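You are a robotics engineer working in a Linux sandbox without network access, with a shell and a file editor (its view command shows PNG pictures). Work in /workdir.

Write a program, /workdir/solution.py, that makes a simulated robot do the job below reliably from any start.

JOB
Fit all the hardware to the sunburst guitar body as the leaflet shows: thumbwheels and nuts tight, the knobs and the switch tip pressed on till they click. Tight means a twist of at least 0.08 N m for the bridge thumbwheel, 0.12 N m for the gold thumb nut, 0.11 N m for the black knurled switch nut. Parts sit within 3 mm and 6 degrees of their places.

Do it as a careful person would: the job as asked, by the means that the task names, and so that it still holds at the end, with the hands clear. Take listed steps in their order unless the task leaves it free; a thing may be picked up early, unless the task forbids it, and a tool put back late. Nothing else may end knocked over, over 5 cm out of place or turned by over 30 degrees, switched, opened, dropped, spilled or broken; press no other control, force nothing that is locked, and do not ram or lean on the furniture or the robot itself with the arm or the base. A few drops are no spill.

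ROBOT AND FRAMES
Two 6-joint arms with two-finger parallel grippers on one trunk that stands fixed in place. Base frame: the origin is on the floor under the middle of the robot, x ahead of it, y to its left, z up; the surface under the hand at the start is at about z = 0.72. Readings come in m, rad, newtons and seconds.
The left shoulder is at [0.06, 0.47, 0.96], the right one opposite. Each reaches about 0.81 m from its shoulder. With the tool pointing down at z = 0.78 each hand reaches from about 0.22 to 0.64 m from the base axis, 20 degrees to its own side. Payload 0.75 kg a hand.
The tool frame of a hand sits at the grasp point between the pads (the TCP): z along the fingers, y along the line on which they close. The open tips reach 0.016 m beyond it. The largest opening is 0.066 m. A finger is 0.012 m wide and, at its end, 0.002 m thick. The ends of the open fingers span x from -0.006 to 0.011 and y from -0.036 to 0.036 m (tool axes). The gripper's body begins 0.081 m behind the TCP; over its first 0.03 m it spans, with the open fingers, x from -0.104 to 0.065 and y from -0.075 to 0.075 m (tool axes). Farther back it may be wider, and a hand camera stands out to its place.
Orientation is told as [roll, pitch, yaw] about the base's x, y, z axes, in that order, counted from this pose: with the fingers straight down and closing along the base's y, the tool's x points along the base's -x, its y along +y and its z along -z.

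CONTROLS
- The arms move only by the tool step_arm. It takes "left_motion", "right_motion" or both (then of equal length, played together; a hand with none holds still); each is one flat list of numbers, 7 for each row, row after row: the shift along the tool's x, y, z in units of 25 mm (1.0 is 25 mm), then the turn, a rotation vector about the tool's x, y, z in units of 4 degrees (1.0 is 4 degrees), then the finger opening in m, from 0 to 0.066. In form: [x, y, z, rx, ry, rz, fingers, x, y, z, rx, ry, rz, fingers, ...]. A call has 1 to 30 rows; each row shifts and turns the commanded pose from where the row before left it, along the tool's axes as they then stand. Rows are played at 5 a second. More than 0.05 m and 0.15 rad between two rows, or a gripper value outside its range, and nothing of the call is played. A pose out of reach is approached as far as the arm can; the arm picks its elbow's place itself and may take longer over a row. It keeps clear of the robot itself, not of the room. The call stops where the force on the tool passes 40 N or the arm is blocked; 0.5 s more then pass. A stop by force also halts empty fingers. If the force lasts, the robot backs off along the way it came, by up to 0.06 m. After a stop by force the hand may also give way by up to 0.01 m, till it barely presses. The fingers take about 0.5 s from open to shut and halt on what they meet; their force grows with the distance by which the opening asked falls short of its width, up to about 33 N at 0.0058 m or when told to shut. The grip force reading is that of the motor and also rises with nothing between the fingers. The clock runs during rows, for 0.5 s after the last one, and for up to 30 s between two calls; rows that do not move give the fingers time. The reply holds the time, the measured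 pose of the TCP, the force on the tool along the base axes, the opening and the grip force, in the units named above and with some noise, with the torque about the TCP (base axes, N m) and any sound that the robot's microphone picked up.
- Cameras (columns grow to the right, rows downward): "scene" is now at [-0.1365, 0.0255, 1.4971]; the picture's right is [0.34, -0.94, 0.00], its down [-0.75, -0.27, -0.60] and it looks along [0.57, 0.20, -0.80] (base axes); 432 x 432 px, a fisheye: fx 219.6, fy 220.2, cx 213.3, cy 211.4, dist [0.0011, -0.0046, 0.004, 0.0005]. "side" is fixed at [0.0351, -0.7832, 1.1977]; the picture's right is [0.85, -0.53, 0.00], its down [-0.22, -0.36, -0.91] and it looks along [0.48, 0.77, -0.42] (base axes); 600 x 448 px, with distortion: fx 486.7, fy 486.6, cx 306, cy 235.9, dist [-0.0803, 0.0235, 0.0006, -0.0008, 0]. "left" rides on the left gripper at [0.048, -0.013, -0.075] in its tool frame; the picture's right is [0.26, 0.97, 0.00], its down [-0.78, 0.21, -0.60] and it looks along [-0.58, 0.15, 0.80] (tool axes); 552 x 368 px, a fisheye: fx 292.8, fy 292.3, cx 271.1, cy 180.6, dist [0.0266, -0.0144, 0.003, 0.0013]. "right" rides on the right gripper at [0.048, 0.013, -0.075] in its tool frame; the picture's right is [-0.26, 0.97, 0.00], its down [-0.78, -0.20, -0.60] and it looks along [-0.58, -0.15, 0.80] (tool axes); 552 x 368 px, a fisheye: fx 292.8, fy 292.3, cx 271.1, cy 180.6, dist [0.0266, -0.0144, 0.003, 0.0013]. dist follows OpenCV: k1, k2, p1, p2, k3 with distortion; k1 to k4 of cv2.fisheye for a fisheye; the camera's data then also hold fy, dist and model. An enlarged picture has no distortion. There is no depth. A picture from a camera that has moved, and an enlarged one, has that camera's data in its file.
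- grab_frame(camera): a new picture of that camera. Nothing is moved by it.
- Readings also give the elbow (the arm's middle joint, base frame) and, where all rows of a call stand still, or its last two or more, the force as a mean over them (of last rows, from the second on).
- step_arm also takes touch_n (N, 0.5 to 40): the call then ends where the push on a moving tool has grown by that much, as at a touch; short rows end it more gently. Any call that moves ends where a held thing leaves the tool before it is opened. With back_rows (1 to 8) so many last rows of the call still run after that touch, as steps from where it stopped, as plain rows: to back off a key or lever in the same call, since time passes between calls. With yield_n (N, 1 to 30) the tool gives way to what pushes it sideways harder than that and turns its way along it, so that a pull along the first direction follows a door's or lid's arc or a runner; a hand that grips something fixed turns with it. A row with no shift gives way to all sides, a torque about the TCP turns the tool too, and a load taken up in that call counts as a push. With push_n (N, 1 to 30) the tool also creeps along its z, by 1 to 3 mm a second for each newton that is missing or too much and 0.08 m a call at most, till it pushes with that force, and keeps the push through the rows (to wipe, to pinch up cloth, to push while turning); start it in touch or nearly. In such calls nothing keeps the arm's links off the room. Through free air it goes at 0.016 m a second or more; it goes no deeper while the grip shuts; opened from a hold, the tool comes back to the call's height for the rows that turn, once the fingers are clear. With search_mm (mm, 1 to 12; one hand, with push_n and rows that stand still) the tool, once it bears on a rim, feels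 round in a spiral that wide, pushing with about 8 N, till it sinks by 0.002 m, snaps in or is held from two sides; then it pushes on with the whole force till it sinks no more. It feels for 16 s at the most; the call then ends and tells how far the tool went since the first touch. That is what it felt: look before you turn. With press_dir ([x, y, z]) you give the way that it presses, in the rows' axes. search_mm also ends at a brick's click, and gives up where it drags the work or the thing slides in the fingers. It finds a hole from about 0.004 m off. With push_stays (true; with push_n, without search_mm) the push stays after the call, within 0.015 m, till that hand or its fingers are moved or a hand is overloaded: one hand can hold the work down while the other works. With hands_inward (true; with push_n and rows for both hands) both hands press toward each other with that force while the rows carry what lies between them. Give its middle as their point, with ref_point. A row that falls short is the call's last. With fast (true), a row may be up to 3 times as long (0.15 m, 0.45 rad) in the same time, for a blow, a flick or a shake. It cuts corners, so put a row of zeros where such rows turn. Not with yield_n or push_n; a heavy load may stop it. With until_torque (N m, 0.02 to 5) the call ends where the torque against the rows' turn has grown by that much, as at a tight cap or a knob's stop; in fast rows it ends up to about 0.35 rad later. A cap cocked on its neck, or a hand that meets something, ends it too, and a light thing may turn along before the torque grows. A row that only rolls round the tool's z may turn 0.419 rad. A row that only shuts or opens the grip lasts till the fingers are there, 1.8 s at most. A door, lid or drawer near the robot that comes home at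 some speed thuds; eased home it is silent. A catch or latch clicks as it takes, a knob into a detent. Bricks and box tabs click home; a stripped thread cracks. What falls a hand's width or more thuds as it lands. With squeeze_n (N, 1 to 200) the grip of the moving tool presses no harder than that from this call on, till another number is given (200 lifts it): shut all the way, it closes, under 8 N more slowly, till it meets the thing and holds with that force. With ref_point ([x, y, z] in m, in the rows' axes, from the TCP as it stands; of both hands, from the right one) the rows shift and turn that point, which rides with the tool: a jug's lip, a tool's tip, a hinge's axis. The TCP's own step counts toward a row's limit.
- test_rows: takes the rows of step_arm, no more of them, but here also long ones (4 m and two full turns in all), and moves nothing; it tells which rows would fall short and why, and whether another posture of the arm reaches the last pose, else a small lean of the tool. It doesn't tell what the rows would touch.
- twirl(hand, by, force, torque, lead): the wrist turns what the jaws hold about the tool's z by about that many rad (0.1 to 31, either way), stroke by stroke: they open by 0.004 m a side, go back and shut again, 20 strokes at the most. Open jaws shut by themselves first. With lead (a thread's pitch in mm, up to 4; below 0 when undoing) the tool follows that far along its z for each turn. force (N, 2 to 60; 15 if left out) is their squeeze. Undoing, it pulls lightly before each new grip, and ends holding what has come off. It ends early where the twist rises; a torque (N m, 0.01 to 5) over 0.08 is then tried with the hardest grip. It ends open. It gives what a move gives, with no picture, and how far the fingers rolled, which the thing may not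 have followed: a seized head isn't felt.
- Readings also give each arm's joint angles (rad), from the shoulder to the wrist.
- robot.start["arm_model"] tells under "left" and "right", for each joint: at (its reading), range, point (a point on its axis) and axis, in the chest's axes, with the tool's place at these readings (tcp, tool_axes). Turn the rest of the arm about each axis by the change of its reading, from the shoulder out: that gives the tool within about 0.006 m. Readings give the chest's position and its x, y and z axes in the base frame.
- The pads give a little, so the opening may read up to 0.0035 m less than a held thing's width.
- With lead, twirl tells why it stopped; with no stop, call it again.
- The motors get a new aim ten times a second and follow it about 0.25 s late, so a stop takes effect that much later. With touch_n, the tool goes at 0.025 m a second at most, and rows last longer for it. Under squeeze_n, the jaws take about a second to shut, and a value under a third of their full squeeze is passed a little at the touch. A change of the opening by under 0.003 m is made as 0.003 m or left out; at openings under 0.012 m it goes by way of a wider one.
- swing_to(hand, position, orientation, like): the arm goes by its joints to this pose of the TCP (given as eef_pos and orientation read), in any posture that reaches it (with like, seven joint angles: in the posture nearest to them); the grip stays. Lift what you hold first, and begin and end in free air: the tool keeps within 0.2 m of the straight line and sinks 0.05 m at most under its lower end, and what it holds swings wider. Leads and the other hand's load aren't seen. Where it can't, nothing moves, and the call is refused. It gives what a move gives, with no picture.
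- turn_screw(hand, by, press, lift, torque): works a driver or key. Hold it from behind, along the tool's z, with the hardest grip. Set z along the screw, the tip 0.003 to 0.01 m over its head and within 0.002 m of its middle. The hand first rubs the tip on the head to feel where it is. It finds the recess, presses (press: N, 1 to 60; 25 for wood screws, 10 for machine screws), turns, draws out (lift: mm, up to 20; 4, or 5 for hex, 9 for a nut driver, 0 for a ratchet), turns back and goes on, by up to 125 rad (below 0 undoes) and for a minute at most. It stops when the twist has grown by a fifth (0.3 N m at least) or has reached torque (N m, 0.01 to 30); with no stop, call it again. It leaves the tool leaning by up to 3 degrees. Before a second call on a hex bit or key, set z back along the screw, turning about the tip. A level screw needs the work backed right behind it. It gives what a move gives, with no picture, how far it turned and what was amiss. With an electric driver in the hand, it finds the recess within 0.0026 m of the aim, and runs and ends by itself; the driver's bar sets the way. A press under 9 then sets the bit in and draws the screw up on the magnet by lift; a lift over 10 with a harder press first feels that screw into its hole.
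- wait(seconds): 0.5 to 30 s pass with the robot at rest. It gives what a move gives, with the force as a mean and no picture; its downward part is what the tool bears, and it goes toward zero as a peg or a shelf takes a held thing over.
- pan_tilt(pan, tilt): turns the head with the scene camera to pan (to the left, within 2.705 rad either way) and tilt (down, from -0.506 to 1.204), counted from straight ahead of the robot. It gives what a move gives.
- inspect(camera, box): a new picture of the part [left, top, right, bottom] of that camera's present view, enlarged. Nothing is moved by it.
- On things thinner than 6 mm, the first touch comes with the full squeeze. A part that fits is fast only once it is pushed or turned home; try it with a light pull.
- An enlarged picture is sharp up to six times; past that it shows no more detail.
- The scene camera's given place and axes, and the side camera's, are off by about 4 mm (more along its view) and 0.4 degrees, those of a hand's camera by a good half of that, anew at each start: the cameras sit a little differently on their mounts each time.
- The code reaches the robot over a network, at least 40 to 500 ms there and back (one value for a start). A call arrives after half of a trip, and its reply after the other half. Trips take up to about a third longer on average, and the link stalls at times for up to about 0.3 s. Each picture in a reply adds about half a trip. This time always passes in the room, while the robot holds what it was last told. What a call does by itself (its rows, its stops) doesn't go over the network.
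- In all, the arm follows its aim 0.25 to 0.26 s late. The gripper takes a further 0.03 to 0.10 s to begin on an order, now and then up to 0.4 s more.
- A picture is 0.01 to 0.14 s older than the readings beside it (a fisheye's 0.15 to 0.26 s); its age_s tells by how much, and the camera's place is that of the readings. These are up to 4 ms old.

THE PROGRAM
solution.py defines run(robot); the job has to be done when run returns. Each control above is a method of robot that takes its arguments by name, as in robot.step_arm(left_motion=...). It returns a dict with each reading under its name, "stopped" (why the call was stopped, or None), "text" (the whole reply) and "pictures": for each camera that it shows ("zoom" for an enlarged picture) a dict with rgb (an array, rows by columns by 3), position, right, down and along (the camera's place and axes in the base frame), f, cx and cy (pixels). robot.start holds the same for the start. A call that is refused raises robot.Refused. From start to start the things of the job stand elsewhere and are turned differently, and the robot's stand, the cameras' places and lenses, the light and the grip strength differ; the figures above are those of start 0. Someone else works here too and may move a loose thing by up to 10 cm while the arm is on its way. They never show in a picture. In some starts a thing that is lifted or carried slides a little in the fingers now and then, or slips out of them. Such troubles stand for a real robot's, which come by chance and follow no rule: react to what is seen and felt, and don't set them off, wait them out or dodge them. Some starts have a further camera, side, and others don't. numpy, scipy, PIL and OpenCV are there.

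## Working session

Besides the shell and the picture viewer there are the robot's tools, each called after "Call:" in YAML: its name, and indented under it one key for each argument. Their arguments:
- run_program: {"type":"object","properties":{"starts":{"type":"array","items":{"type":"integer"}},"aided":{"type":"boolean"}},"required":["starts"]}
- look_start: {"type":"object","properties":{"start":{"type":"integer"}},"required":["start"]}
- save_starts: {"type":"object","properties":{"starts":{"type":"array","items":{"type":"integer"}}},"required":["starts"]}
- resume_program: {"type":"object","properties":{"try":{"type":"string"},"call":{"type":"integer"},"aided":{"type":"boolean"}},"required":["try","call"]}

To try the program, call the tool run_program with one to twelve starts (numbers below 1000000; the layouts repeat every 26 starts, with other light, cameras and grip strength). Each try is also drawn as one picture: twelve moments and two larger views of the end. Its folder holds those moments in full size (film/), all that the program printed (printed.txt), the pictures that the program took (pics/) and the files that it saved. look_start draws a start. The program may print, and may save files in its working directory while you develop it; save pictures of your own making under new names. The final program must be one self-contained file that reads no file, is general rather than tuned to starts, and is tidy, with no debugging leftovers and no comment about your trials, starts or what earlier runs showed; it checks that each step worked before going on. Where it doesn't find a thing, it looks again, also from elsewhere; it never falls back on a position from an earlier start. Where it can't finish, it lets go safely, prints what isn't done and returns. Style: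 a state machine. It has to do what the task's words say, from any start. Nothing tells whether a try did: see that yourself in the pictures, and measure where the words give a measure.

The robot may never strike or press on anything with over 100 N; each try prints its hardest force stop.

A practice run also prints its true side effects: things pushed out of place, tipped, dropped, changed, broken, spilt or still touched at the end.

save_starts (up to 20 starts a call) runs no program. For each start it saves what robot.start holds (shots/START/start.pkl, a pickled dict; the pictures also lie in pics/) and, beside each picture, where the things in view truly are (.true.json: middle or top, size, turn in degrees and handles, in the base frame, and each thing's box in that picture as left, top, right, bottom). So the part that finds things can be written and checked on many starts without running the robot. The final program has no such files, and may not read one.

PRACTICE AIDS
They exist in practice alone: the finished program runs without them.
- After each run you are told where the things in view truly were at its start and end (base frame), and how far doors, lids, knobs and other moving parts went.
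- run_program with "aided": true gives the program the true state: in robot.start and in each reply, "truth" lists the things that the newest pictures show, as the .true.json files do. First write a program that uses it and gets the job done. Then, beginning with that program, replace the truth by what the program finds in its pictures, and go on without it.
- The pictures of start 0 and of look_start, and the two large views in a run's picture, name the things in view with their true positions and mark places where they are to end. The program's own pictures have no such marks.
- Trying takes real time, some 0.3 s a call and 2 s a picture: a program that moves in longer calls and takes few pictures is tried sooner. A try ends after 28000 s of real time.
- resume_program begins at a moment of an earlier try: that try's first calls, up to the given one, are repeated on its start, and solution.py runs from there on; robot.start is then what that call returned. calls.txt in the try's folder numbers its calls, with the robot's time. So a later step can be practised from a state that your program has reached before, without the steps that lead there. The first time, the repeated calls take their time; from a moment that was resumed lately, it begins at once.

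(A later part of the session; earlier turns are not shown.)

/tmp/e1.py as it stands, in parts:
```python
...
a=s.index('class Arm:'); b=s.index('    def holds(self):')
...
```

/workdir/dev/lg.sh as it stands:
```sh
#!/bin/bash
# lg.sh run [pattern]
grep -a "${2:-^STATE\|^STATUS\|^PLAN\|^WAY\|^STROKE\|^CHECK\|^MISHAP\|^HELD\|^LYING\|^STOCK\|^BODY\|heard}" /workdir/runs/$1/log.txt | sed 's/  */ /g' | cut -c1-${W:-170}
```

```bash
cd /workdir && echo == 23; W=200 dev/lg.sh 028_start23 | awk '/STATE NEXT black knob/{f=1} f&&/STATE PLAN jack/{exit} f' | head -12; echo == 25;  W=260 dev/lg.sh 028_start25 | awk '/STATE NEXT thumb nut/{f=1} f&&/STATE PLAN black pickup/{exit} f' | head -14;  W=260 dev/lg.sh 028_start25 | awk '/STATE NEXT amber knob/{f=1} f&&/STATE PLAN black knob/{exit} f' | head -14; echo == 17; W=200 dev/lg.sh 028_start17 | awk '/STATE PLAN washer/{f=1} f&&/STATE PLAN switch nut/{exit} f' | head -50
```

```text
== 23
STATE NEXT black knob tries 2 real 6501 cpu 261 pic 443
STATE PLAN black knob tries 0 real 6501 cpu 261 pic 443
STATE SEARCH black knob tries 1 real 6501 cpu 261 pic 443
STOCK 19 switch tip boa [ 121 -275 5] 89 q0.88
STOCK 19 switch tip boa [ 121 -275 5] 89 q0.88
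STOCK 20 switch tip boa [ 121 -275 5] 89 q0.77; jack boa [ 5 -420 -1] 0 q0.60; black knob boa [ -85 -458 3] 86 q0.61
STOCK 19 switch tip boa [ 121 -275 5] 89 q0.77; jack boa [ 5 -420 -1] 0 q0.60
STOCK 19 switch tip boa [ 121 -274 5] 89 q0.86; jack boa [ 5 -420 -1] 0 q0.60
STOCK 20 switch tip boa [ 121 -274 5] 89 q0.86; jack boa [ 5 -420 -1] 0 q0.60; black knob boa [-150 226 12] 89 q0.52
STOCK 19 switch tip boa [ 121 -274 5] 89 q0.86; jack boa [ 5 -420 -1] 0 q0.60
STOCK 19 switch tip boa [ 121 -274 5] 89 q0.86; jack boa [ 5 -420 -1] 0 q0.60
STOCK 19 switch tip boa [ 121 -274 5] 89 q0.86
== 25
STATE NEXT thumb nut tries 3 real 2612 cpu 86.6 pic 207
STATE PLAN thumb nut tries 0 real 2612 cpu 86.6 pic 207
PLAN none [-156.6 -456.4 -1. ]
STATE SEARCH thumb nut tries 1 real 2613 cpu 87.7 pic 207
STOCK 18 switch tip boa [ -5 -341 5] 89 q0.81; thumb nut boa [-157 -467 -1] 90 q0.65; cream pickup boa [115 315 1] 0 q0.52; black knob boa [ 0 -460 3] 86 q0.60; switch nut boa [ -82 -363 0] 0 q0.56
STOCK 18 switch tip boa [ -5 -341 5] 89 q0.81; thumb nut boa [-156 -457 -1] 88 q0.66; cream pickup boa [115 315 1] 0 q0.52; black knob boa [ 0 -460 3] 86 q0.60; switch nut boa [ -82 -362 0] 0 q0.61
STATE PLAN thumb nut tries 1 real 2687 cpu 106 pic 215
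PLAN none [-156.4 -456.9 -1.1]
STATE SEARCH thumb nut tries 2 real 2688 cpu 107 pic 215
STOCK 18 switch tip boa [ -5 -341 5] 89 q0.81; black knob boa [ 0 -460 3] 86 q0.60; cream pickup boa [115 315 1] 0 q0.52; thumb nut boa [-157 -467 -1] 91 q0.62; switch nut boa [ -82 -363 0] 0 q0.56
STOCK 18 switch tip boa [ -5 -341 5] 89 q0.81; thumb nut boa [-156 -457 -1] 88 q0.66; black knob boa [ 0 -460 3] 86 q0.60; cream pickup boa [115 315 1] 0 q0.52
STATE PLAN thumb nut tries 2 real 2771 cpu 125 pic 223
PLAN none [-156.4 -456.9 -1.1]
STATE SEARCH thumb nut tries 3 real 2772 cpu 126 pic 223
STATE NEXT amber knob tries 2 real 7042 cpu 609 pic 528
STATE PLAN amber knob tries 0 real 7042 cpu 609 pic 528
STATE SEARCH amber knob tries 1 real 7042 cpu 609 pic 528
STOCK 18 switch tip boa [ -5 -341 5] 89 q0.81; black knob boa [ 0 -460 2] 83 q0.67; thumb nut boa [-157 -457 -1] 88 q0.66
STOCK 18 switch tip boa [ -5 -341 5] 89 q0.81; black knob boa [ 0 -460 2] 83 q0.67; thumb nut boa [-157 -457 -1] 88 q0.66
STOCK 19 black knob boa [ -1 -460 2] 84 q0.66; jack boa [ 46 -408 0] 1 q0.60; thumb nut boa [-157 -456 -1] 88 q0.66; switch tip boa [ -5 -340 5] 89 q0.65
STOCK 19 switch tip boa [ -5 -340 5] 89 q0.78; black knob boa [ -1 -460 2] 84 q0.66; thumb nut boa [-157 -456 -1] 88 q0.66; jack boa [ 46 -409 0] 1 q0.53
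STOCK 19 switch tip boa [ -5 -340 5] 89 q0.78; black knob boa [ -1 -460 2] 84 q0.66; thumb nut boa [-157 -456 -1] 88 q0.66; jack boa [ 46 -409 0] 1 q0.53
STOCK 19 switch tip boa [ -5 -340 5] 89 q0.78; black knob boa [ -1 -460 2] 84 q0.66; thumb nut boa [-157 -456 -1] 88 q0.66; jack boa [ 46 -409 0] 1 q0.53
STOCK 19 thumb nut boa [-157 -457 -1] 88 q0.75; black knob boa [ -1 -460 2] 84 q0.66; switch tip boa [ -6 -340 5] 89 q0.67; jack boa [ 45 -408 0] 0 q0.56
STOCK 19 switch tip boa [ -6 -340 5] 89 q0.77; thumb nut boa [-157 -457 -1] 88 q0.75; black knob boa [ -1 -460 2] 84 q0.66; jack boa [ 45 -408 0] 0 q0.47
STOCK 19 switch tip boa [ -6 -340 5] 89 q0.77; black knob boa [ -1 -460 2] 84 q0.66; thumb nut boa [-157 -456 -1] 88 q0.65; switch nut boa [ -83 -362 0] 0 q0.59; jack boa [ 45 -408 0] 0 q0.47
STOCK 18 switch tip boa [ -5 -339 5] 89 q0.76; switch nut boa [ -83 -362 0] 0 q0.59; black knob boa [ -2 -458 3] 89 q0.50; thumb nut boa [-157 -455 -1] 91 q0.52
STOCK 18 switch tip boa [ -5 -339 5] 89 q0.76; switch nut boa [ -83 -362 0] 0 q0.59; black knob boa [ -2 -458 3] 89 q0.50; thumb nut boa [-157 -455 -1] 91 q0.52
== 17
STATE PLAN washer tries 0 real 8353 cpu 418 pic 571
PLAN washer right from board [ -90.7 -274.7 8. ] lean 0.884 cost 5.05 16.5 tilt 52 exact True skew 0 gap 46 arc 0
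STATE PICK washer tries 1 real 8353 cpu 418 pic 571
LYING washer board True 0.881 [ 1.6 1.3 0.9 -5.4 8. 0.1]
STATE CARRY washer tries 1 real 8383 cpu 419 pic 575
HELD 32 [ -3.7 0.1 -2.3 39.4 -3.9 -50.5] 0.599
WAY goal 21.6 0 [ 86.2 -90.9 4.5]
STATE INSERT washer tries 1 real 8386 cpu 419 pic 576
STATUS xyz [ 1.1 1.1 32.3] axis [-0.4 -0.4] yaw 30.3 q 0.793
STATUS xyz [-0.7 -0.9 14.6] axis [-0. -0.2] yaw 29.8 q 0.783
STATUS xyz [0.4 0.3 6.3] axis [0.6 0.9] yaw 30.2 q 0.75
STATUS xyz [0.4 0.4 5.8] axis [0.2 0.3] yaw 30.3 q 0.709
STATUS xyz [0.4 0.5 6.2] axis [0.1 0.1] yaw 30.1 q 0.785
MISHAP INSERT stopped in row 3 (right hand): the held thing left the tool; the commanded pose is now the measured one
STATE RECOVER washer tries 2 real 8494 cpu 420 pic 586
STATE CHECK washer tries 2 real 8510 cpu 420 pic 586
CHECK washer seen False q -0.0725 xyz [-0. -0. 4.5] axis [-0. 0.] yaw 0 fastened False
STATE REGRIP washer tries 3 real 8517 cpu 421 pic 588
PLAN washer right from body [ 86.2 -90.9 4.5] lean 0 cost 13.9 16.5 tilt 52 exact True skew 0 gap 40 arc 0
MISHAP REGRIP the fingers closed on 10 mm, not on 34 mm
STATE RECOVER washer tries 4 real 8541 cpu 422 pic 592
STATE CHECK washer tries 4 real 8546 cpu 422 pic 592
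CHECK washer seen False q -0.0115 xyz [-0. -0. 4.5] axis [-0. 0.] yaw 0 fastened False
STATE SEARCH washer tries 5 real 8550 cpu 422 pic 594
STOCK 20 washer bod [ 81 -59 0] 1 q0.71; switch tip boa [ 115 -338 5] 88 q0.78
STATE PLAN washer tries 5 real 8567 cpu 424 pic 598
PLAN none [ 81.2 -58.6 0.1]
STATE SEARCH washer tries 6 real 8567 cpu 424 pic 598
STOCK 20 washer bod [ 81 -58 0] 1 q0.73; switch tip boa [ 115 -338 5] 88 q0.78
STATE PLAN washer tries 6 real 8585 cpu 425 pic 602
PLAN none [ 81.2 -58.5 0.1]
STATE SEARCH washer tries 7 real 8585 cpu 425 pic 602
STOCK 20 washer bod [ 81 -59 0] 1 q0.75; switch tip boa [ 115 -338 5] 88 q0.78
STATE PLAN washer tries 7 real 8601 cpu 427 pic 606
PLAN none [ 81.1 -58.5 0.1]
STATE SEARCH washer tries 8 real 8601 cpu 427 pic 606
STOCK 20 washer bod [ 81 -59 0] 1 q0.75; switch tip boa [ 115 -338 5] 88 q0.78
STATE PLAN washer tries 8 real 8618 cpu 428 pic 610
PLAN none [ 81.2 -58.5 0.1]
STATE SEARCH washer tries 9 real 8618 cpu 428 pic 610
STOCK 20 washer bod [ 81 -59 0] 1 q0.74; switch tip boa [ 115 -338 5] 88 q0.78
STATE PLAN washer tries 9 real 8636 cpu 430 pic 614
PLAN none [ 81.3 -58.5 0.1]
STATE SEARCH washer tries 10 real 8636 cpu 430 pic 614
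STOCK 20 switch tip boa [ 115 -338 5] 88 q0.78; washer bod [ 81 -59 0] 1 q0.70
STATE PLAN washer tries 10 real 8654 cpu 431 pic 618
PLAN none [ 81.3 -58.5 0.1]
STATE SEARCH washer tries 11 real 8654 cpu 431 pic 618
STOCK 20 washer bod [ 81 -59 0] 1 q0.74; switch tip boa [ 115 -338 5] 88 q0.78
STATE PLAN washer tries 11 real 8671 cpu 433 pic 622
```

```bash
cd /workdir && cat dev/v.py dev/lib.py; ls runs/028_start21 runs/028_start21/film; grep -a "^TAG\|^picture" runs/028_start25/log.txt | sed -n 1,50p | tr '\n' ';' | cut -c1-2500; grep -n "NEAR_EDGE\|TABLE_HALF\|BOARD_HALF\|MAT_HALF\|BOARD_THICK" src/d_models.py | head; cat src/d_models.py | sed -n 1,175p
```

```text
import sys,cv2,glob,numpy as np,pickle
run=sys.argv[1]; ims=[]
raw=len(sys.argv)>3
for n in sys.argv[2].split(','):
    if raw:
        d=pickle.load(open('/workdir/runs/%s/v/%04d.pkl'%(run,int(n)),'rb'))[0]; im=cv2.imdecode(d['png'],1)[...,::-1]
        im=np.ascontiguousarray((255*(im/255.)**.75).astype(np.uint8)); cv2.putText(im,n,(3,14),0,.5,(0,255,255),1)
    else:
        im=cv2.imread(glob.glob('/workdir/runs/%s/o/%04d_*'%(run,int(n)))[0])
    s=500/max(im.shape[:2]); im=cv2.resize(im,None,fx=s,fy=s,interpolation=cv2.INTER_AREA if s<1 else cv2.INTER_CUBIC)
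    c=np.zeros((500,500,3),np.uint8); c[:im.shape[0],:im.shape[1]]=im; ims.append(c)
k=min(3,len(ims))
while len(ims)%k: ims.append(np.zeros((500,500,3),np.uint8))
cv2.imwrite('/tmp/m1.png',np.vstack([np.hstack(ims[i:i+k]) for i in range(0,len(ims),k)]))
import sys,os; sys.path.insert(0,'/workdir/dev')
os.environ['OPENBLAS_NUM_THREADS']='1'
import build
open('/tmp/sol_dev.py','w').write(build.source()); exec(compile(build.source(),'/tmp/sol_dev.py','exec'))
import glob
from PIL import Image
_log[0]=sys.stdout
START=pickle.load(open('/workdir/shots/0/start.pkl','rb'))
def sheet(ims,out='/tmp/m1.png',cols=3,w=None):
    if w: ims=[cv2.resize(i,(w,i.shape[0]*w//i.shape[1]),interpolation=cv2.INTER_AREA) for i in ims]
    H=max(i.shape[0] for i in ims); W=max(i.shape[1] for i in ims); M=np.zeros((H*((len(ims)+cols-1)//cols),W*cols,3),np.uint8)
    for k,i in enumerate(ims): M[k//cols*H:k//cols*H+i.shape[0],k%cols*W:k%cols*W+i.shape[1]]=i
    Image.fromarray(M).save(out)
def load_view(run,n,world=None):
    d,x,cov,mount,balance,parts,tag=pickle.load(open(f'/workdir/runs/{run}/v/{n:04d}.pkl','rb'))
    w=world or World(START); w.x,w.cov,w.mount=x,cov,mount
    v=View.__new__(View); v.__dict__.update(d); v.rgb=cv2.imdecode(d['png'],1); del v.png; v.maps={}; v.tag=tag
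    v.smooth=cv2.GaussianBlur(v.rgb.astype(np.float32),(0,0),.8)
    if 'Part' in globals():
        w.parts=[]
        for p in parts:
            q=Part.__new__(Part); q.__dict__.update(p); q.kind=KINDS[p['kind']]; w.parts.append(q)
        w.joints=d.get('all_joints',{}); w.tracked=w.parts[d['tracked']] if d.get('tracked') is not None else None
    return v,w
def tags(run):
    out={}
    for l in open(f'/workdir/runs/{run}/log.txt'):
        if l.startswith('TAG'):
            a=l.replace('[',' ').replace(']',' ').split(); out.setdefault(a[2],[]).append((int(a[1]),np.array(a[3:6],float)*MM))
    return out
def crop(v,w,p,r,size=330,gamma=.75):
    c=carry(inv(w.eye(v)),p); u=v.project(c); k=size/2/(r/c[2]*v.focus[0]); M=np.array([[k,0,size/2-k*u[0]],[0,k,size/2-k*u[1]]])
    return (255*(cv2.warpAffine(v.rgb,M,(size,size),flags=cv2.INTER_CUBIC)/255.)**gamma).astype(np.uint8),M
runs/028_start21:
calls.txt
film
film.png
log.txt
o
pics
printed.txt
solution.py
v

runs/028_start21/film:
00_0s.png
01_72s.png
02_192s.png
03_396s.png
04_773s.png
05_1061s.png
06_1316s.png
07_1811s.png
08_2491s.png
09_3069s.png
10_3584s.png
11_3990s.png
picture 1 scene 220 ;picture 2 scene 651 ;picture 3 left 293 ;picture 4 left 595 ;picture 5 left 293 ;picture 6 left 293 ;picture 7 left 293 ;picture 8 left 293 ;picture 9 right 293 ;picture 10 right 595 ;picture 11 right 293 ;picture 12 right 293 ;picture 13 right 293 ;picture 14 right 293 ;picture 15 right 293 ;picture 16 right 553 ;TAG 16 tile [ 494.9 -220.8  726.9];picture 17 right 293 ;picture 18 right 553 ;TAG 18 tile [ 404.7 -260.4  726.9];picture 19 right 293 ;picture 20 right 553 ;TAG 20 tile [ 314.9 -220.   726.9];picture 21 right 293 ;picture 22 right 553 ;TAG 22 tile [ 224.7 -259.7  726.9];picture 23 left 293 ;picture 24 left 553 ;TAG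 24 tile [497.6 459.2 726.9];picture 25 left 293 ;picture 26 left 553 ;TAG 26 tile [407.7 499.6 726.9];picture 27 left 293 ;picture 28 left 553 ;TAG 28 tile [317.6 459.9 726.9];picture 29 left 293 ;picture 30 left 553 ;TAG 30 tile [227.7 500.3 726.9];picture 31 right 293 ;picture 32 right 1321 ;picture 33 right 1380 ;picture 34 right 1396 ;picture 35 right 1396 ;picture 36 right 293 ;picture 37 right 293 ;picture 38 left 293 ;picture 39 left 1331 ;picture 40 left 1376 ;picture 41 left 1387 ;picture 42 left 1387 ;
20:BOARD_HALF, MAT_HALF, BOARD_THICK, MAT_THICK = (175, 450), (165, 235), 9, 2
21:NEAR_EDGE, TABLE_HALF, LEAFLET_FOOT = 0.2, 0.225, 0.205
60:    shape.mark(box_core(*BOARD_HALF), 0, 0, contrast=(0, 0.3, 1))
61:    shape.mark(box_core(*MAT_HALF), 0, MAT_THICK, contrast=(0, -0.3, -1))
63:    shape.solid(box_core(*BOARD_HALF), 0, -BOARD_THICK, 0)
65:    for colour, where in ((WOOD, abs(grid[:, 1]) > MAT_HALF[1] + 8), (FELT, abs(grid[:, 1]) < MAT_HALF[1] - 8)):


# ---------------------------------------------------------------- models (mm)

WOOD, FELT, LACQUER, DARK, CREAM, GOLD, STEEL, AMBER, WHITE, COPPER = range(10)
COLOURS = {WOOD: ((0.33, 0.78, 0.05), (0.2, 0.3, 0.5)), FELT: ((0.05, 0.05, -0.2), (0.2, 0.3, 0.5)),
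           LACQUER: ((1.25, 0.8, -0.1), (0.45, 0.7, 0.5)), DARK: ((0.15, 0.3, -0.23), (0.15, 0.27, 0.17)),
           CREAM: ((0.11, 0.47, 0.18), (0.11, 0.17, 0.11)), GOLD: ((0.55, 1.55, -0.1), (0.25, 0.42, 0.25)),
           STEEL: ((0.16, 0.36, 0.0), (0.15, 0.28, 0.3)), AMBER: ((0.66, 1.45, -0.03), (0.17, 0.33, 0.15)),
           WHITE: ((0.06, 0.21, 0.21), (0.11, 0.17, 0.11)), COPPER: ((0.62, 0.77, -0.19), (0.17, 0.22, 0.14))}
WOOD_RGB = np.array([198.0, 145.0, 87.0])


def colour_likeness(f, colour):
    mean, width = COLOURS[colour]
    off = (f - np.float32(mean)) / np.float32(width)
    return np.exp(-0.5 * dot(off, off)) - 0.3


BOARD_HALF, MAT_HALF, BOARD_THICK, MAT_THICK = (175, 450), (165, 235), 9, 2
NEAR_EDGE, TABLE_HALF, LEAFLET_FOOT = 0.2, 0.225, 0.205
BODY_TOP, BODY_OFFSET, PEG_HEIGHT = 44.7, (0, 6), 8
BODY_OUTLINE = np.array([
    (-59.7, 222.6), (-77.0, 218.1), (-94.1, 212.6), (-110.1, 204.3), (-125.2, 194.2), (-138.5, 181.7),
    (-149.7, 167.3), (-157.8, 150.9), (-163.1, 133.5), (-165.0, 115.5), (-163.9, 97.1), (-160.3, 78.9),
    (-154.0, 61.4), (-146.8, 44.1), (-138.2, 27.6), (-129.6, 11.7), (-120.6, -4.6), (-110.0, -19.4),
    (-105.7, -37.5), (-111.1, -55.5), (-117.4, -72.9), (-120.2, -91.4), (-126.9, -108.5), (-135.3, -125.5),
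    (-134.5, -144.5), (-130.6, -163.3), (-119.0, -178.4), (-103.1, -189.3), (-81.6, -186.4), (-69.4, -169.2),
    (-61.8, -151.3), (-55.2, -136.4), (-43.7, -128.7), (-28.5, -141.0), (-9.4, -146.0), (9.0, -145.3),
    (27.0, -145.8), (45.1, -143.0), (59.7, -150.3), (69.7, -166.8), (75.2, -184.5), (79.4, -201.9),
    (83.9, -219.5), (90.0, -235.3), (110.5, -245.8), (127.5, -230.2), (135.6, -211.6), (139.6, -192.9),
    (140.9, -174.1), (140.0, -155.3), (137.1, -136.9), (132.0, -119.1), (125.4, -101.8), (119.0, -84.7),
    (113.4, -67.1), (110.6, -49.2), (112.7, -32.0), (117.9, -15.5), (125.4, 0.5), (133.9, 16.6),
    (142.5, 33.0), (150.5, 50.0), (157.5, 67.6), (162.6, 86.0), (165.6, 104.9), (166.1, 124.1),
    (163.8, 143.0), (156.8, 161.9), (140.4, 170.0), (124.7, 165.6), (106.0, 161.7), (86.3, 164.8),
    (69.9, 174.6), (55.9, 186.8), (42.6, 199.2), (28.2, 211.1), (11.9, 219.9), (-5.7, 224.1),
    (-23.8, 225.7), (-41.9, 224.7)])
CAVITIES = ((0, 46.1, 35.5, 19.45), (0, 0, 33.3, 8.1), (0, -46.1, 35.5, 19.45), (0, -106.4, 25, 30))
CAVITY_DEPTH = 14
JACK_HOLE = (-88.7, 186.3)
POSTS = ((-37.1, 102.0), (37.1, 102.0))
STUDS = ((-41.1, 149.2), (41.1, 149.2))
POTS = ((-88.1, 48.0), (-92.3, 118.8), (-133.5, 75.3), (-131.7, 145.9))
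SWITCH = (86.2, -90.9)
ROUND = box_core(0, 0)


def hull_core(points):
    hull = cv2.approxPolyDP(cv2.convexHull(np.float32(points)), 3.0, True)[:, 0].astype(float)
    return hull if cv2.contourArea(np.float32(hull), True) > 0 else hull[::-1]


def depth_in_body(points):
    return np.array([cv2.pointPolygonTest(np.float32(BODY_OUTLINE), (float(x), float(y)), True) for x, y in points])


def board_shape():
    """The work board with its mat; the origin is the middle of the board's top."""
    shape = Shape(step=6.0)
    shape.mark(box_core(*BOARD_HALF), 0, 0, contrast=(0, 0.3, 1))
    shape.mark(box_core(*MAT_HALF), 0, MAT_THICK, contrast=(0, -0.3, -1))
    shape.edges[:, 14:] *= -1
    shape.solid(box_core(*BOARD_HALF), 0, -BOARD_THICK, 0)
    grid = np.mgrid[-160:161:32, -430:431:22].reshape(2, -1).T.astype(float)
    for colour, where in ((WOOD, abs(grid[:, 1]) > MAT_HALF[1] + 8), (FELT, abs(grid[:, 1]) < MAT_HALF[1] - 8)):
        shape.paint(np.c_[grid[where], np.full(where.sum(), 2)], UP, 32 * 22, colour)
    return shape


def body_shape():
    """The bare guitar body; the origin is the middle of the narrow cavity, on the top."""
    shape = Shape(step=2.5)
    ring = BODY_OUTLINE
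    for _ in range(2):
        middle = (9 * (ring + np.roll(ring, -1, 0)) - np.roll(ring, 1, 0) - np.roll(ring, -2, 0)) / 16
        ring = np.stack([ring, middle], 1).reshape(-1, 2)
    along = np.roll(ring, -1, 0) - np.roll(ring, 1, 0)
    shape.rim(np.c_[ring, unit(along)[:, ::-1] * (1, -1), np.linalg.norm(along, axis=1) / 2], 0, 1, 6.0,
              contrast=(-0.3, 0, 1))
    for x, y, half_x, half_y in CAVITIES:
        shape.mark(box_core(half_x, half_y, (x, y)), 0, 0, contrast=(1, 0.3, 0))
    shape.circle(7.25, 0, JACK_HOLE, contrast=(0.5, 0.3, 1))
    grid = np.mgrid[-160:161:20, -240:221:20].reshape(2, -1).T.astype(float)
    grid = grid[(depth_in_body(grid) > 22) & ((abs(grid[:, 0]) > 40) | (grid[:, 1] > 70))]
    shape.paint(np.c_[grid, np.zeros(len(grid))], UP, 400, LACQUER)
    return shape


def body_solids():
    shape = Shape()
    for spans in (((0, 17), (72, 80)), ((56, 73), (16, 17)), ((16, 38), (54, 57)), ((37, 55),)):
        shape.solid(hull_core(np.vstack([BODY_OUTLINE[a:b] for a, b in spans])), 0, MAT_THICK - BODY_TOP, -0.5)
    return shape.solids


@functools.lru_cache(maxsize=None)
def body_relief(margin):
    """Heights of the body on a grid of 1 mm with the origin at (300, 300), grown sideways by a margin."""
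    relief = np.full((600, 600), -2 * BODY_TOP, np.float32)
    cv2.fillPoly(relief, [np.int32(BODY_OUTLINE + 300.5)], 0)
    for x, y, half_x, half_y in CAVITIES:
        cv2.fillPoly(relief, [np.int32(box_core(half_x, half_y, (x, y)) + 300.5)], -CAVITY_DEPTH)
    return cv2.dilate(relief, np.ones((2 * margin + 1,) * 2, np.uint8)) * MM


def fittings_shape():
    """What stands on the bare body: posts, studs, pot shafts and the switch."""
    shape = Shape(step=1.0)
    for at in POSTS:
        shape.cylinder(4.5, 0, 1.8, at=at)
        shape.cylinder(2.5, 1.8, 8.1, at=at, foot=False)
        shape.cylinder(2.0, 8.1, 21.1, at=at, chamfer=0.8, foot=False)
    for at in STUDS:
        shape.cylinder(6.95, 0, 2.7, at=at)
        shape.cylinder(3.0, 2.7, 22.1, at=at, chamfer=1.0, foot=False)
    for at in POTS:
        shape.prism(polygon_core(6.6, 6, at), 0, 0, 1.4)
        shape.cylinder(3.0, 1.4, 13.2, at=at, chamfer=0.7, foot=False)
    shape.cylinder(5.5, 0, 9.1, at=SWITCH, chamfer=1.0)
    shape.cylinder(2.0, 9.1, 23.1, at=SWITCH, chamfer=0.8, foot=False)
    return shape


def ring_nut_shape(radius, height, bore, side, top):
    shape = Shape(0.8)
    shape.cylinder(radius, 0, height, side, top, hole=(ROUND, bore), mirror=side is None)
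    shape.circle(bore, height)
    return shape


def cap_nut_shape():
    shape = Shape(0.8)
    shape.cylinder(7.87, 0, 9, GOLD)
    shape.cylinder(7.4, 9, 10.2, GOLD, GOLD, foot=False)
    shape.circle(3.3, 0, facing=-1)
    return shape


def tip_shape():
    shape = Shape(0.7)
    shape.cylinder(5, 0, 17, CREAM, CREAM, rounding=4.7)
    return shape


def knob_shape(colour):
    shape = Shape(1.0)
    shape.cylinder(11.9, 0, 15.2, colour, colour, rounding=2.9, hole=(ROUND, 6))
    shape.circle(6, 15.3)
    shape.paint_level(ROUND, 6, 15.3, GOLD)
    shape.paint_level(ROUND, 11.9, 0, colour, facing=-1)
    return shape


def jack_shape():
    shape = Shape(1.0)
    shape.cylinder(7, 0, 18, STEEL)
    shape.cylinder(11, 18, 20, None, STEEL)
    shape.cylinder(7.5, 20, 28, STEEL, STEEL, foot=False)
    shape.circle(3.1, 28.2)
    return shape


def bridge_shape():
    shape = Shape(1.4)
    shape.block(45, 7, 5.2, 0.9, 10.2, None, STEEL, chamfer=0.8, mirror=True)
    for end in (-1, 1):
        shape.circle(2.4, 10.2, (end * 37, 0))
    for i in range(6):
        shape.block(3.8, 2.35, 0.5, 10.2, 14, GOLD, GOLD, ((i - 2.5) * 10.4, 0), rounding=0.5, foot=False)
    return shape


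def tailpiece_shape():
    shape = Shape(1.6)
    shape.block(52, 9.5, 7.2, 2, 12, GOLD, GOLD, chamfer=2)
```

```bash
cd /workdir && sed -n 175,300p src/d_models.py; python3 dev/v.py 028_start25 22,20 raw; cp /tmp/m1.png /tmp/a.png; python3 dev/v.py 028_start21 22,20 raw;  cp /tmp/m1.png /tmp/b.png; python3 dev/v.py 028_start23 22,20 raw; python3 -c "
import cv2,numpy as np
cv2.imwrite('/tmp/m1.png',np.hstack([np.vstack([im[:,:500],im[:,500:]]) for im in map(cv2.imread,('/tmp/a.png','/tmp/b.png','/tmp/m1.png'))]))"
```

```text
    shape.block(52, 9.5, 7.2, 2, 12, GOLD, GOLD, chamfer=2)
    for end in (-1, 1):
        shape.circle(3.4, 12, (end * 41, 0))
    return shape


def ring_shape():
    shape = Shape(1.6)
    shape.block(44.3, 23.4, 0.6, 0, 8.3, CREAM, CREAM, rounding=0.5, hole=(box_core(35.9, 19.8), 0))
    shape.mark(box_core(34.4, 18.3), 1.5, 8.3)
    shape.solids = []
    for side in (-1, 1):
        shape.solid(box_core(44.3, 1.8, (0, side * 21.6)), 0, 0, 8.3)
        shape.solid(box_core(4.2, 23.4, (side * 40.1, 0)), 0, 0, 8.3)
        for end in (-1, 1):
            shape.circle(1.7, 8.6, (end * 40.1, side * 18))
    return shape


def twin_shape(colour):
    shape = Shape(1.8)
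    shape.block(34.7, 18.3, 0.6, 0, 12.3, rounding=0.8, mirror=True)
    for side in (-1, 1):
        shape.block(35, 9.5, 9.2, 12.3, 26.7, colour, colour, (0, side * 9.5), chamfer=0.6)
        for i in range(6):
            shape.circle(2.3, 27, ((i - 2.5) * 10, side * 9.5))
    return shape


def coil_shape():
    shape = Shape(1.5)
    shape.block(33, 7.8, 0.4, 0, 1.5, rounding=0.3)
    shape.block(32, 7.6, 7.3, 1.5, 24.2, COPPER)
    shape.block(33, 7.8, 0.4, 24.2, 26, None, DARK, rounding=0.3)
    for i in range(6):
        shape.circle(2.25, 26.4, ((i - 2.5) * 10, 0))
    return shape


def cover_shape():
    shape = Shape(1.5)
    shape.block(35.8, 10.65, 3.3, 0, 13.7, WHITE, WHITE, rounding=0.4)
    return shape


# Sections of a finger: z, then its extent in x, and in y from the tip's inner face.
FINGER = ((16.0, -1.8, 8.2, -0.07, 1.6), (-24.0, -16.0, 16.0, 3.9, 19.7), (-42.0, -23.0, 30.0, 5.7, 27.0))


@functools.lru_cache(maxsize=80)
def fingers_shape(gap):
    """Both fingers in the tool's axes, their tips a gap apart."""
    shape = Shape(step=1.0)
    for side in (1, -1):
        tip, root, base = ((np.array([(low, inner, z), (high, inner, z), (high, outer, z), (low, outer, z)])
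                            + (0, gap / 2, 0)) * (1, side, 1) for z, low, high, inner, outer in FINGER)
        for near, far in ((tip, root), (root, base), (base, base - (0, 0, 39))):
            normals = unit(np.cross(np.roll(near, -1, 0) - near, near - far)) * side
            shape.solids.append(np.vstack([np.c_[normals, dot(normals, near)], (0, 0, 1, near[0, 2]),
                                           (0, 0, -1, -far[0, 2])]) * (1, 1, 1, MM))
            for i in range(4 if near is tip else 0):
                shape.line(tip[i], root[i], normals[i - 1], normals[i], contrast=(0, 0, 1))
                shape.line(tip[i], tip[(i + 1) % 4], normals[i], UP, contrast=(0, 0, 1))
    return shape


class Kind:
    """A kind of part: its size, where the fingers take it, and the leans (degrees) in which it can lie."""

    def __init__(self, name, shape, half_x, half_y, height, grip_low, grip_width=None, leans=()):
        self.name, self.shape, self.leans = name, shape, np.array((0, *leans)) * DEG
        self.round, self.slender = half_x == half_y, height > 3 * half_x
        self.half, self.height = np.array([half_x, half_y]) * MM, height * MM
        self.grip_low, self.grip_width = grip_low * MM, (grip_width or 2 * half_y) * MM
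        self.middle = np.array([0, 0, self.height / 2])
        self.radius = math.hypot(half_x, height / 2) * MM
        bounds = Shape()
        bounds.solid(*((ROUND, half_x + 0.1) if self.round else (box_core(half_x, half_y), 0)), 0, height)
        self.hull = bounds.solids[0]
        rim = polygon_core(half_x, 12) if self.round else box_core(half_x, half_y)
        self.corners = np.vstack([np.c_[rim, np.full(len(rim), z)] for z in (0, height)]) * MM
        edges = shape.edges[::2]
        a, b, rounded = edges[:, 6:9], edges[:, 9:12], edges[:, 12:13]
        skin = [edges[:, :3] + rounded * out for out in (a, b, unit(a + b))]
        self.skin = np.unique(np.vstack([*skin, np.zeros(3)]).round(4), axis=0)
        self.colour = np.bincount(shape.patches[:, 7].astype(int), shape.patches[:, 6]).argmax()

    def visible(self, cov):
        """A covariance of the part's pose without the spin, if that does not show."""
        keep = np.r_[np.ones(5), not self.round]
        return cov * np.outer(keep, keep)

    def unusual(self, leaning):
        """A handicap for a lean: the slenderer a part, the likelier it lies on its side."""
        odds = 0.12 * math.log(1.3 * self.half[0] * 2 / self.height)
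        return max(0.0, odds if leaning > 0.8 else 0.05 if leaning > 0.2 else -3 * odds)


KINDS = {kind.name: kind for kind in (
    Kind("pickup ring", ring_shape(), 44.3, 23.4, 8.3, 1.8),
    Kind("cream pickup", twin_shape(CREAM), 35, 19, 26.7, 19.5),
    Kind("black pickup", twin_shape(DARK), 35, 19, 26.7, 19.5),
    Kind("tailpiece", tailpiece_shape(), 52, 9.5, 12, 2.5),
    Kind("coil cover", cover_shape(), 35.8, 10.65, 13.7, 4),
    Kind("copper coil", coil_shape(), 33, 7.8, 26, 18),
    Kind("bridge", bridge_shape(), 45, 7, 14, 2),
    Kind("washer", ring_nut_shape(17, 1.6, 5.9, CREAM, CREAM), 17, 17, 1.6, 0.3),
    Kind("black knob", knob_shape(DARK), 11.9, 11.9, 15.2, 3, leans=(90, 180)),
    Kind("amber knob", knob_shape(AMBER), 11.9, 11.9, 15.2, 3, leans=(90, 180)),
    Kind("jack", jack_shape(), 11, 11, 28, 21.2, 15, leans=(77.5, 180)),
    Kind("thumb nut", cap_nut_shape(), 7.9, 7.9, 12, 2, leans=(90, 180)),
    Kind("switch nut", ring_nut_shape(8.15, 6, 5.8, DARK, DARK), 8.15, 8.15, 6, 1.3, leans=(90,)),
    Kind("thumbwheel", ring_nut_shape(9.05, 6.1, 2.8, None, STEEL), 9.05, 9.05, 6.1, 1.3, leans=(90,)),
    Kind("switch tip", tip_shape(), 5, 5, 17, 3, leans=(90,)))}
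COUNTS = {name: 1 + (name in ("pickup ring", "black knob", "amber knob", "thumb nut", "thumbwheel")) for name in KINDS}


class Part:
    """A piece of hardware. Its pose is kept in the frame of what bears it: board, body or a hand."""

    def __init__(self, kind, parent, local, find):
        self.kind, self.parent, self.local, self.find = kind, parent, local, find
        self.fitted, self.quality = False, 0.0
```

View /tmp/m1.png

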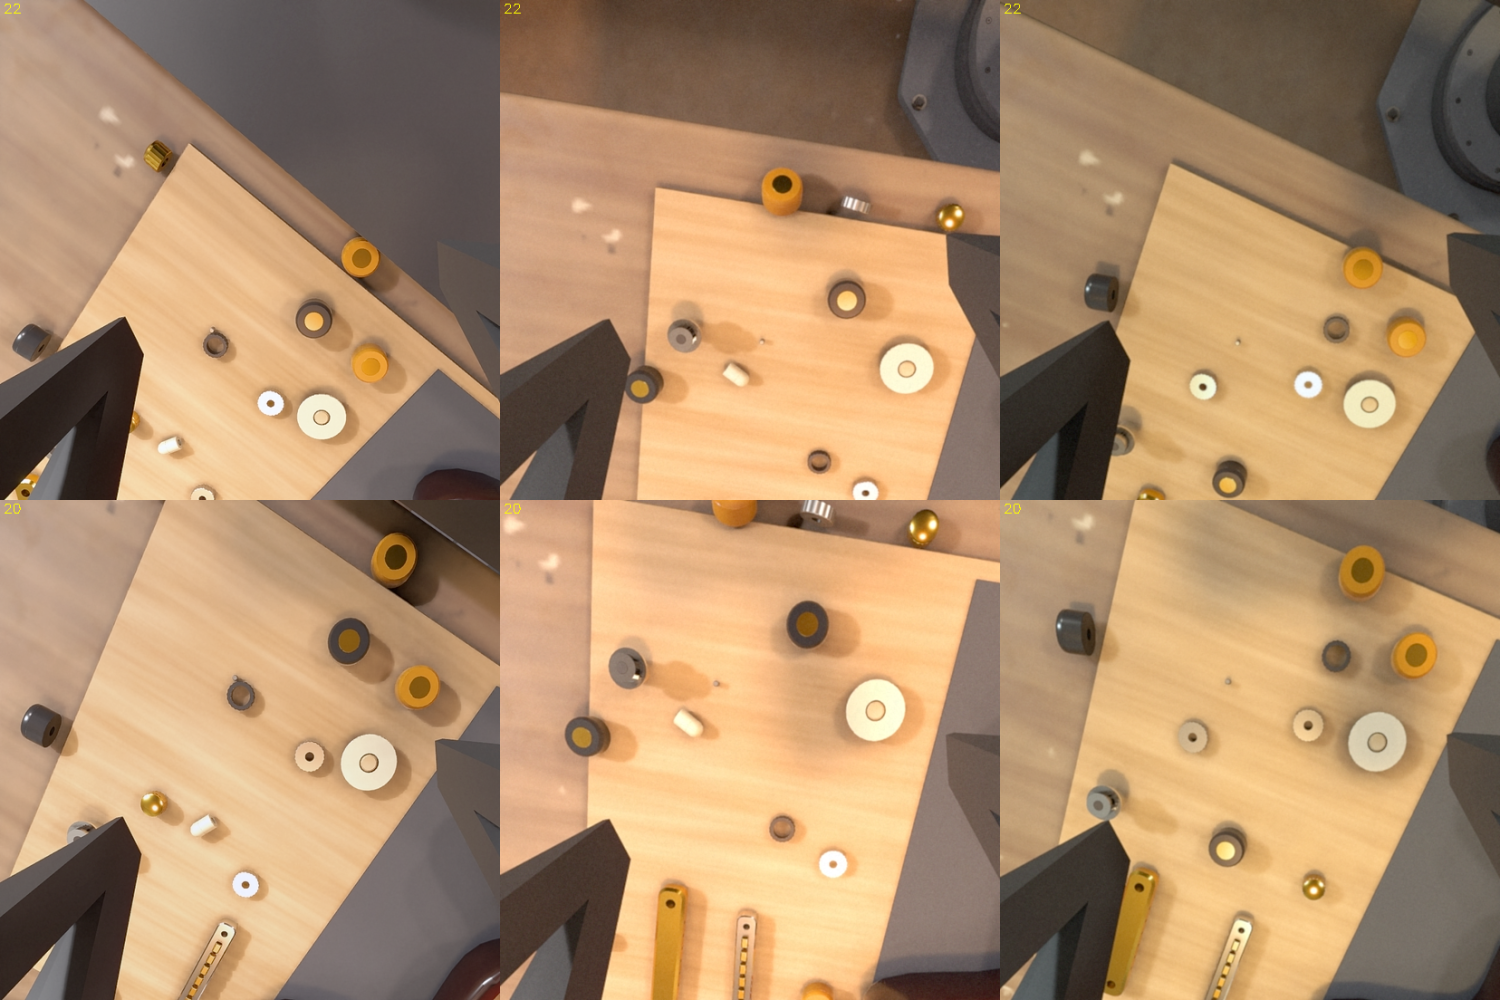

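```bash
cd /workdir && for r in $(ls runs | cut -d_ -f1 | sort -u); do n=$(ls -d runs/${r}_* | wc -l); d=$(ls -d runs/${r}_* | head -1); [ -f $d/log.txt ] && echo $r n=$n $(grep -a "^STATE" $d/log.txt | tail -1 | grep -o "real [0-9.e+]* cpu [0-9.]* pic [0-9]*") $(grep -a "^[LR] t " $d/log.txt | tail -1 | cut -d' ' -f2-3); done 2>/dev/null | tail -18; cat dev/plan.py | head -60; cat src/e_vision.py | sed -n 1,175p
```

```text
012 n=2
013 n=2
014 n=5
016 n=3 t 455
017 n=12 t 98.1
018 n=8 real 880 cpu 52.3 pic 65 t 329
019 n=12 real 1811 cpu 166 pic 180 t 902
020 n=6 t 6.1
021 n=12 real 2775 cpu 58 pic 201 t 915
022 n=3 t 238
023 n=2 t 283
024 n=12 real 442 cpu 30.9 pic 49 t 183
025 n=12 real 982 cpu 33.2 pic 132 t 324
026 n=12 real 883 cpu 36.9 pic 94 t 310
028 n=12 real 9309 cpu 290 pic 571 t 3162
exec(open('/workdir/dev/lib.py').read())
import json,time
from multiprocessing import Pool
SEL=pickle.load(open('/tmp/sel.pkl','rb'))
class FakeRobot:
    start=START
def one(run):
    job=Job.__new__(Job); w=World(START); n=tags(run)['tile'][-1][0]; x=load_view(run,n+1)[1].x
    for name in ('board','body'): w.x[w.at[name]]=x[w.at[name]]
    arms=[Arm(FakeRobot,w,s) for s in SIDES]; w.parts=[Part(KINDS[k],'board',T,None) for k,T in SEL[run]]; out=[]; t0=time.time()
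    for step in STEPS:
        parts=w.loose(step.kind)
        if not parts: out.append(step.kind.name+':missing'); continue
        part=parts[0]; txt=step.kind.name[:7]+':'
        for k in range(5):
            r=Route(w,arms,part,step); h=r.first_hold()
            if not h: txt+='NONE'; break
            txt+='%s%d%s(%.0f)'%(h.arm.side[0].upper(),math.acos(-h.grasp.tool[2,2])/DEG+.5,'s' if h.skew else '' if h.grasp.exact else 'i',r.cost)
            way=r.next_stop(h.arm,h.grasp)
            if not way: txt+='NOWAY'; break
            stop,h2=way
            if stop.step:
                if step.pitch: txt+='/%d'%((h2.bearings[0]-h2.bearings[1])/DEG+.5)
                break
            txt+='>' if stop.parent=='body' else '>b'; part.parent,part.local=stop.parent,h2.pose
        else: txt+='LOOP'
        out.append(txt); part.fitted,part.parent,part.local=True,'body',step.place(step.final)
    print(run,np.round(w.body()[:2,3],3),'%.0fs'%(time.time()-t0),' '.join(out),flush=True)
if __name__=='__main__':
    np.set_printoptions(precision=3)
    Pool(2).map(one,[r for r in SEL if len(sys.argv)<2 or r.split('start')[1] in sys.argv[1:]],1)


# ---------------------------------------------------------------- vision

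def features(rgb):
    """Redness, yellowness and brightness, scaled so that steps in each count about alike."""
    total = rgb.sum(-1) + 30
    return np.stack([3 * (rgb[..., 0] - rgb[..., 1]) / total, 6 * (rgb[..., 1] - rgb[..., 2]) / total,
                     0.35 * np.log(total / 400)], -1)


def sample(image, uv, border=cv2.BORDER_CONSTANT):
    grid = np.ascontiguousarray(uv.reshape(len(uv), -1, 2), np.float32)
    values = cv2.remap(image, grid, None, cv2.INTER_LINEAR, borderMode=border)
    return values.reshape(uv.shape[:-1] + image.shape[2:])


class View:
    """A picture with its lens, and the camera's pose as the robot reads it."""

    def __init__(self, picture, camera):
        self.camera = camera
        self.rgb = picture["rgb"]
        self.size = np.array(self.rgb.shape[1::-1])
        self.focus = np.array([picture["f"], picture.get("fy", picture["f"])], np.float32)
        self.centre = np.array([picture["cx"], picture["cy"]], np.float32)
        self.fisheye = [float(k) for k in picture["dist"]] if picture.get("model") == "fisheye" else None
        u, _, v = np.linalg.svd(np.array([picture["right"], picture["down"], picture["along"]]).T)
        self.read = pose(u @ v, picture["position"])
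        self.joints, self.gap = None, 0.0
        self.tint(1.0)

    def tint(self, balance):
        self.smooth = cv2.GaussianBlur(self.rgb.astype(np.float32) * np.float32(balance), (0, 0), 0.8)
        self.maps = {}

    def bend(self, angle):
        k, square = self.fisheye, angle * angle
        return 1 + square * (k[0] + square * (k[1] + square * (k[2] + square * k[3])))

    def project(self, points):
        if self.fisheye:
            off = np.hypot(points[..., 0], points[..., 1]) + 1e-9
            angle = np.arctan2(off, points[..., 2])
            scale = angle * self.bend(np.minimum(angle, 1.5)) / off
        else:
            scale = 1 / np.maximum(points[..., 2], 1e-4)
        return points[..., :2] * scale[..., None] * self.focus + self.centre

    def rays(self, uv):
        xy = (uv - self.centre) / self.focus
        if not self.fisheye:
            return unit(np.concatenate([xy, np.ones(xy.shape[:-1] + (1,))], -1))
        angle = off = np.linalg.norm(xy, axis=-1, keepdims=True) + 1e-9
        for _ in range(5):
            angle = off / self.bend(angle)
        return np.concatenate([xy * np.sin(angle) / off, np.cos(angle)], -1)

    def inside(self, uv, margin=3):
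        return ((uv > margin) & (uv < self.size - 1 - margin)).all(-1)

    def pixel_map(self, kind, level):
        """Halved level times: the direction of edges as a doubled angle, or the likeness to a colour."""
        if (kind, level) not in self.maps:
            if level and kind != "features":
                found = cv2.pyrDown(self.pixel_map(kind, level - 1))
            elif kind == "features":
                found = features(self.smooth)
            elif kind == "edges":
                f = cv2.GaussianBlur(self.pixel_map("features", 0), (0, 0), 1.0)
                gx, gy = cv2.Sobel(f, -1, 1, 0, scale=0.5), cv2.Sobel(f, -1, 0, 1, scale=0.5)
                xx, xy, yy = dot(gx, gx), dot(gx, gy), dot(gy, gy)
                found = np.stack([xx - yy, 2 * xy], -1) / (xx + yy + 0.13 ** 2)[..., None]
            else:
                found = colour_likeness(self.pixel_map("features", 0), kind)
            self.maps[kind, level] = found.astype(np.float32)
        return self.maps[kind, level]

    def look_up(self, kind, level, uv):
        return sample(self.pixel_map(kind, level), uv / 2 ** level)


class Sight:
    """A shape in a view. place(x) is its pose in the camera's frame for the state x."""

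    def __init__(self, view, shape, place, screens=None, slack=0.08 * MM):
        self.view, self.shape, self.place, self.slack = view, shape, place, slack
        self.screens = screens or Solids()
        self.match = self.length = 0.0

    def motion(self, x, active):
        """How the shape moves in the camera's frame with each entry of the state."""
        back, D = inv(self.place(x)), np.zeros((6, len(x)))
        for i in active:
            moved = self.place(x + 1e-6 * (np.arange(len(x)) == i)) @ back
            D[:, i] = np.r_[moved[:3, 3], rotvec(moved)] / 1e-6
        return D

    def shown(self, T, points, margin):
        keep = np.flatnonzero(self.view.inside(self.view.project(points), margin))
        return keep[~Solids().add(self.shape.solids, T, -0.15 * MM).joined(self.screens).hide(points[keep])]

    def edges(self, T, margin=3):
        """Visible edge samples: points, pixels, normals and lengths in the picture, colour steps."""
        edges, R = self.shape.edges, T[:3, :3]
        points = carry(T, edges[:, :3])
        tangent, a, b = (edges[:, i:i + 3] @ R.T for i in (3, 6, 9))
        ray, radius = unit(points), edges[:, 12]
        face_a, face_b = dot(a, ray), dot(b, ray)
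        across = np.cross(ray, tangent)
        length = edges[:, 13] * np.linalg.norm(across, axis=1)
        silhouette = face_a * face_b < 0
        across = unit(across) * np.where(silhouette & (dot(across, a + b) > 0), 1, -1)[:, None]
        crease = (np.maximum(face_a, face_b) < -0.1) & (radius < 0.7 * MM)
        crease &= ~edges[:, 14:].any(1) | (face_a == face_b)
        out = np.where(crease[:, None], unit(a + b), across)
        bulge = 1 + 0.5 * radius ** 2 / dot(points, points)
        points = points + out * (radius * bulge)[:, None]
        keep = np.flatnonzero(crease | silhouette)
        keep = keep[self.shown(T, points[keep], margin)]
        points, across = points[keep], across[keep]
        self.kept = keep  #D
        uv = self.view.project(points)
        along = (self.view.project(points + 1e-5 * np.cross(ray[keep], across)) - uv) / 1e-5
        normal = unit(np.c_[along[:, 1], -along[:, 0]])
        return points, uv, normal, length[keep] * np.linalg.norm(along, axis=1), edges[keep, 14:]

    def patches(self, T, margin=3):
        """Visible patches: points, areas in square pixels, colours."""
        patches = self.shape.patches
        points = carry(T, patches[:, :3])
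        facing = -dot(patches[:, 3:6] @ T[:3, :3].T, unit(points))
        keep = np.flatnonzero(facing > 0.05)
        keep = keep[self.shown(T, points[keep], margin)]
        area = patches[:, 6] * facing * self.view.focus[0] ** 2 / dot(points, points)
        return points[keep], area[keep], patches[keep, 7].astype(int)

    def quality(self, x):
        """The share of the edges that were found, with a bonus for patches that have their colours."""
        points, area, colours = self.patches(self.place(x))
        if not len(points):
            return self.match
        f = features(sample(self.view.smooth, self.view.project(points)))
        coloured = sum(colour_likeness(f[colours == c], c) @ area[colours == c] for c in set(colours))
        return self.match + 0.6 * coloured / area.sum()

    def measure(self, x, reach):
        """Finds the colour steps within reach of each edge sample, along its normal."""
        points, uv, normal, length, contrast = self.edges(self.place(x))
        self.length, self.match = length.sum(), 0.0
        if len(points) < 4:
            return False
        here = dot(uv, normal)
        slope = np.stack([dot(self.view.project(points + e), normal) - here for e in np.eye(3) * 1e-6], 1) / 1e-6
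        self.rows, self.pivot = np.hstack([slope, np.cross(points, slope)]), points.mean(0)
        self.noise = np.hypot(0.5, self.slack * np.linalg.norm(slope, axis=1))
        self.share, self.lengths = np.minimum(length / 5, 1), length
        steps = np.arange(-reach - 3, reach + 3.1, 0.75)
        sideways = np.c_[-normal[:, 1], normal[:, 0]] * np.clip(length / 3, 0.7, 2.5)[:, None]
        line = uv[:, None] + steps[:, None] * normal[:, None]
        profile = sum(sample(self.view.smooth, line + k * sideways[:, None], cv2.BORDER_REPLICATE)
                      for k in (-1, 0, 1)) / 3
        f = features(profile)
        change = f[:, 4:] - f[:, :-4]
        strength = np.where(contrast.any(1)[:, None], dot(change, unit(contrast)[:, None]),
                            np.linalg.norm(change, axis=-1))
        peak = np.zeros_like(strength)
        peak[:, 2:-2] = np.where((strength[:, 2:-2] >= strength[:, 1:-3]) & (strength[:, 2:-2] > strength[:, 3:-1]),
                                 strength[:, 2:-2], 0)
        best = np.argsort(-peak, axis=1)[:, :4]
        index = np.arange(len(points))[:, None]
        found = np.maximum(peak[index, best] - 0.03, 0)
        self.strength = found ** 2 / (found ** 2 + 0.08 ** 2)
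        middle = np.clip(best, 2, peak.shape[1] - 3) + 2
        window = middle[..., None] + np.arange(-2, 3)
```

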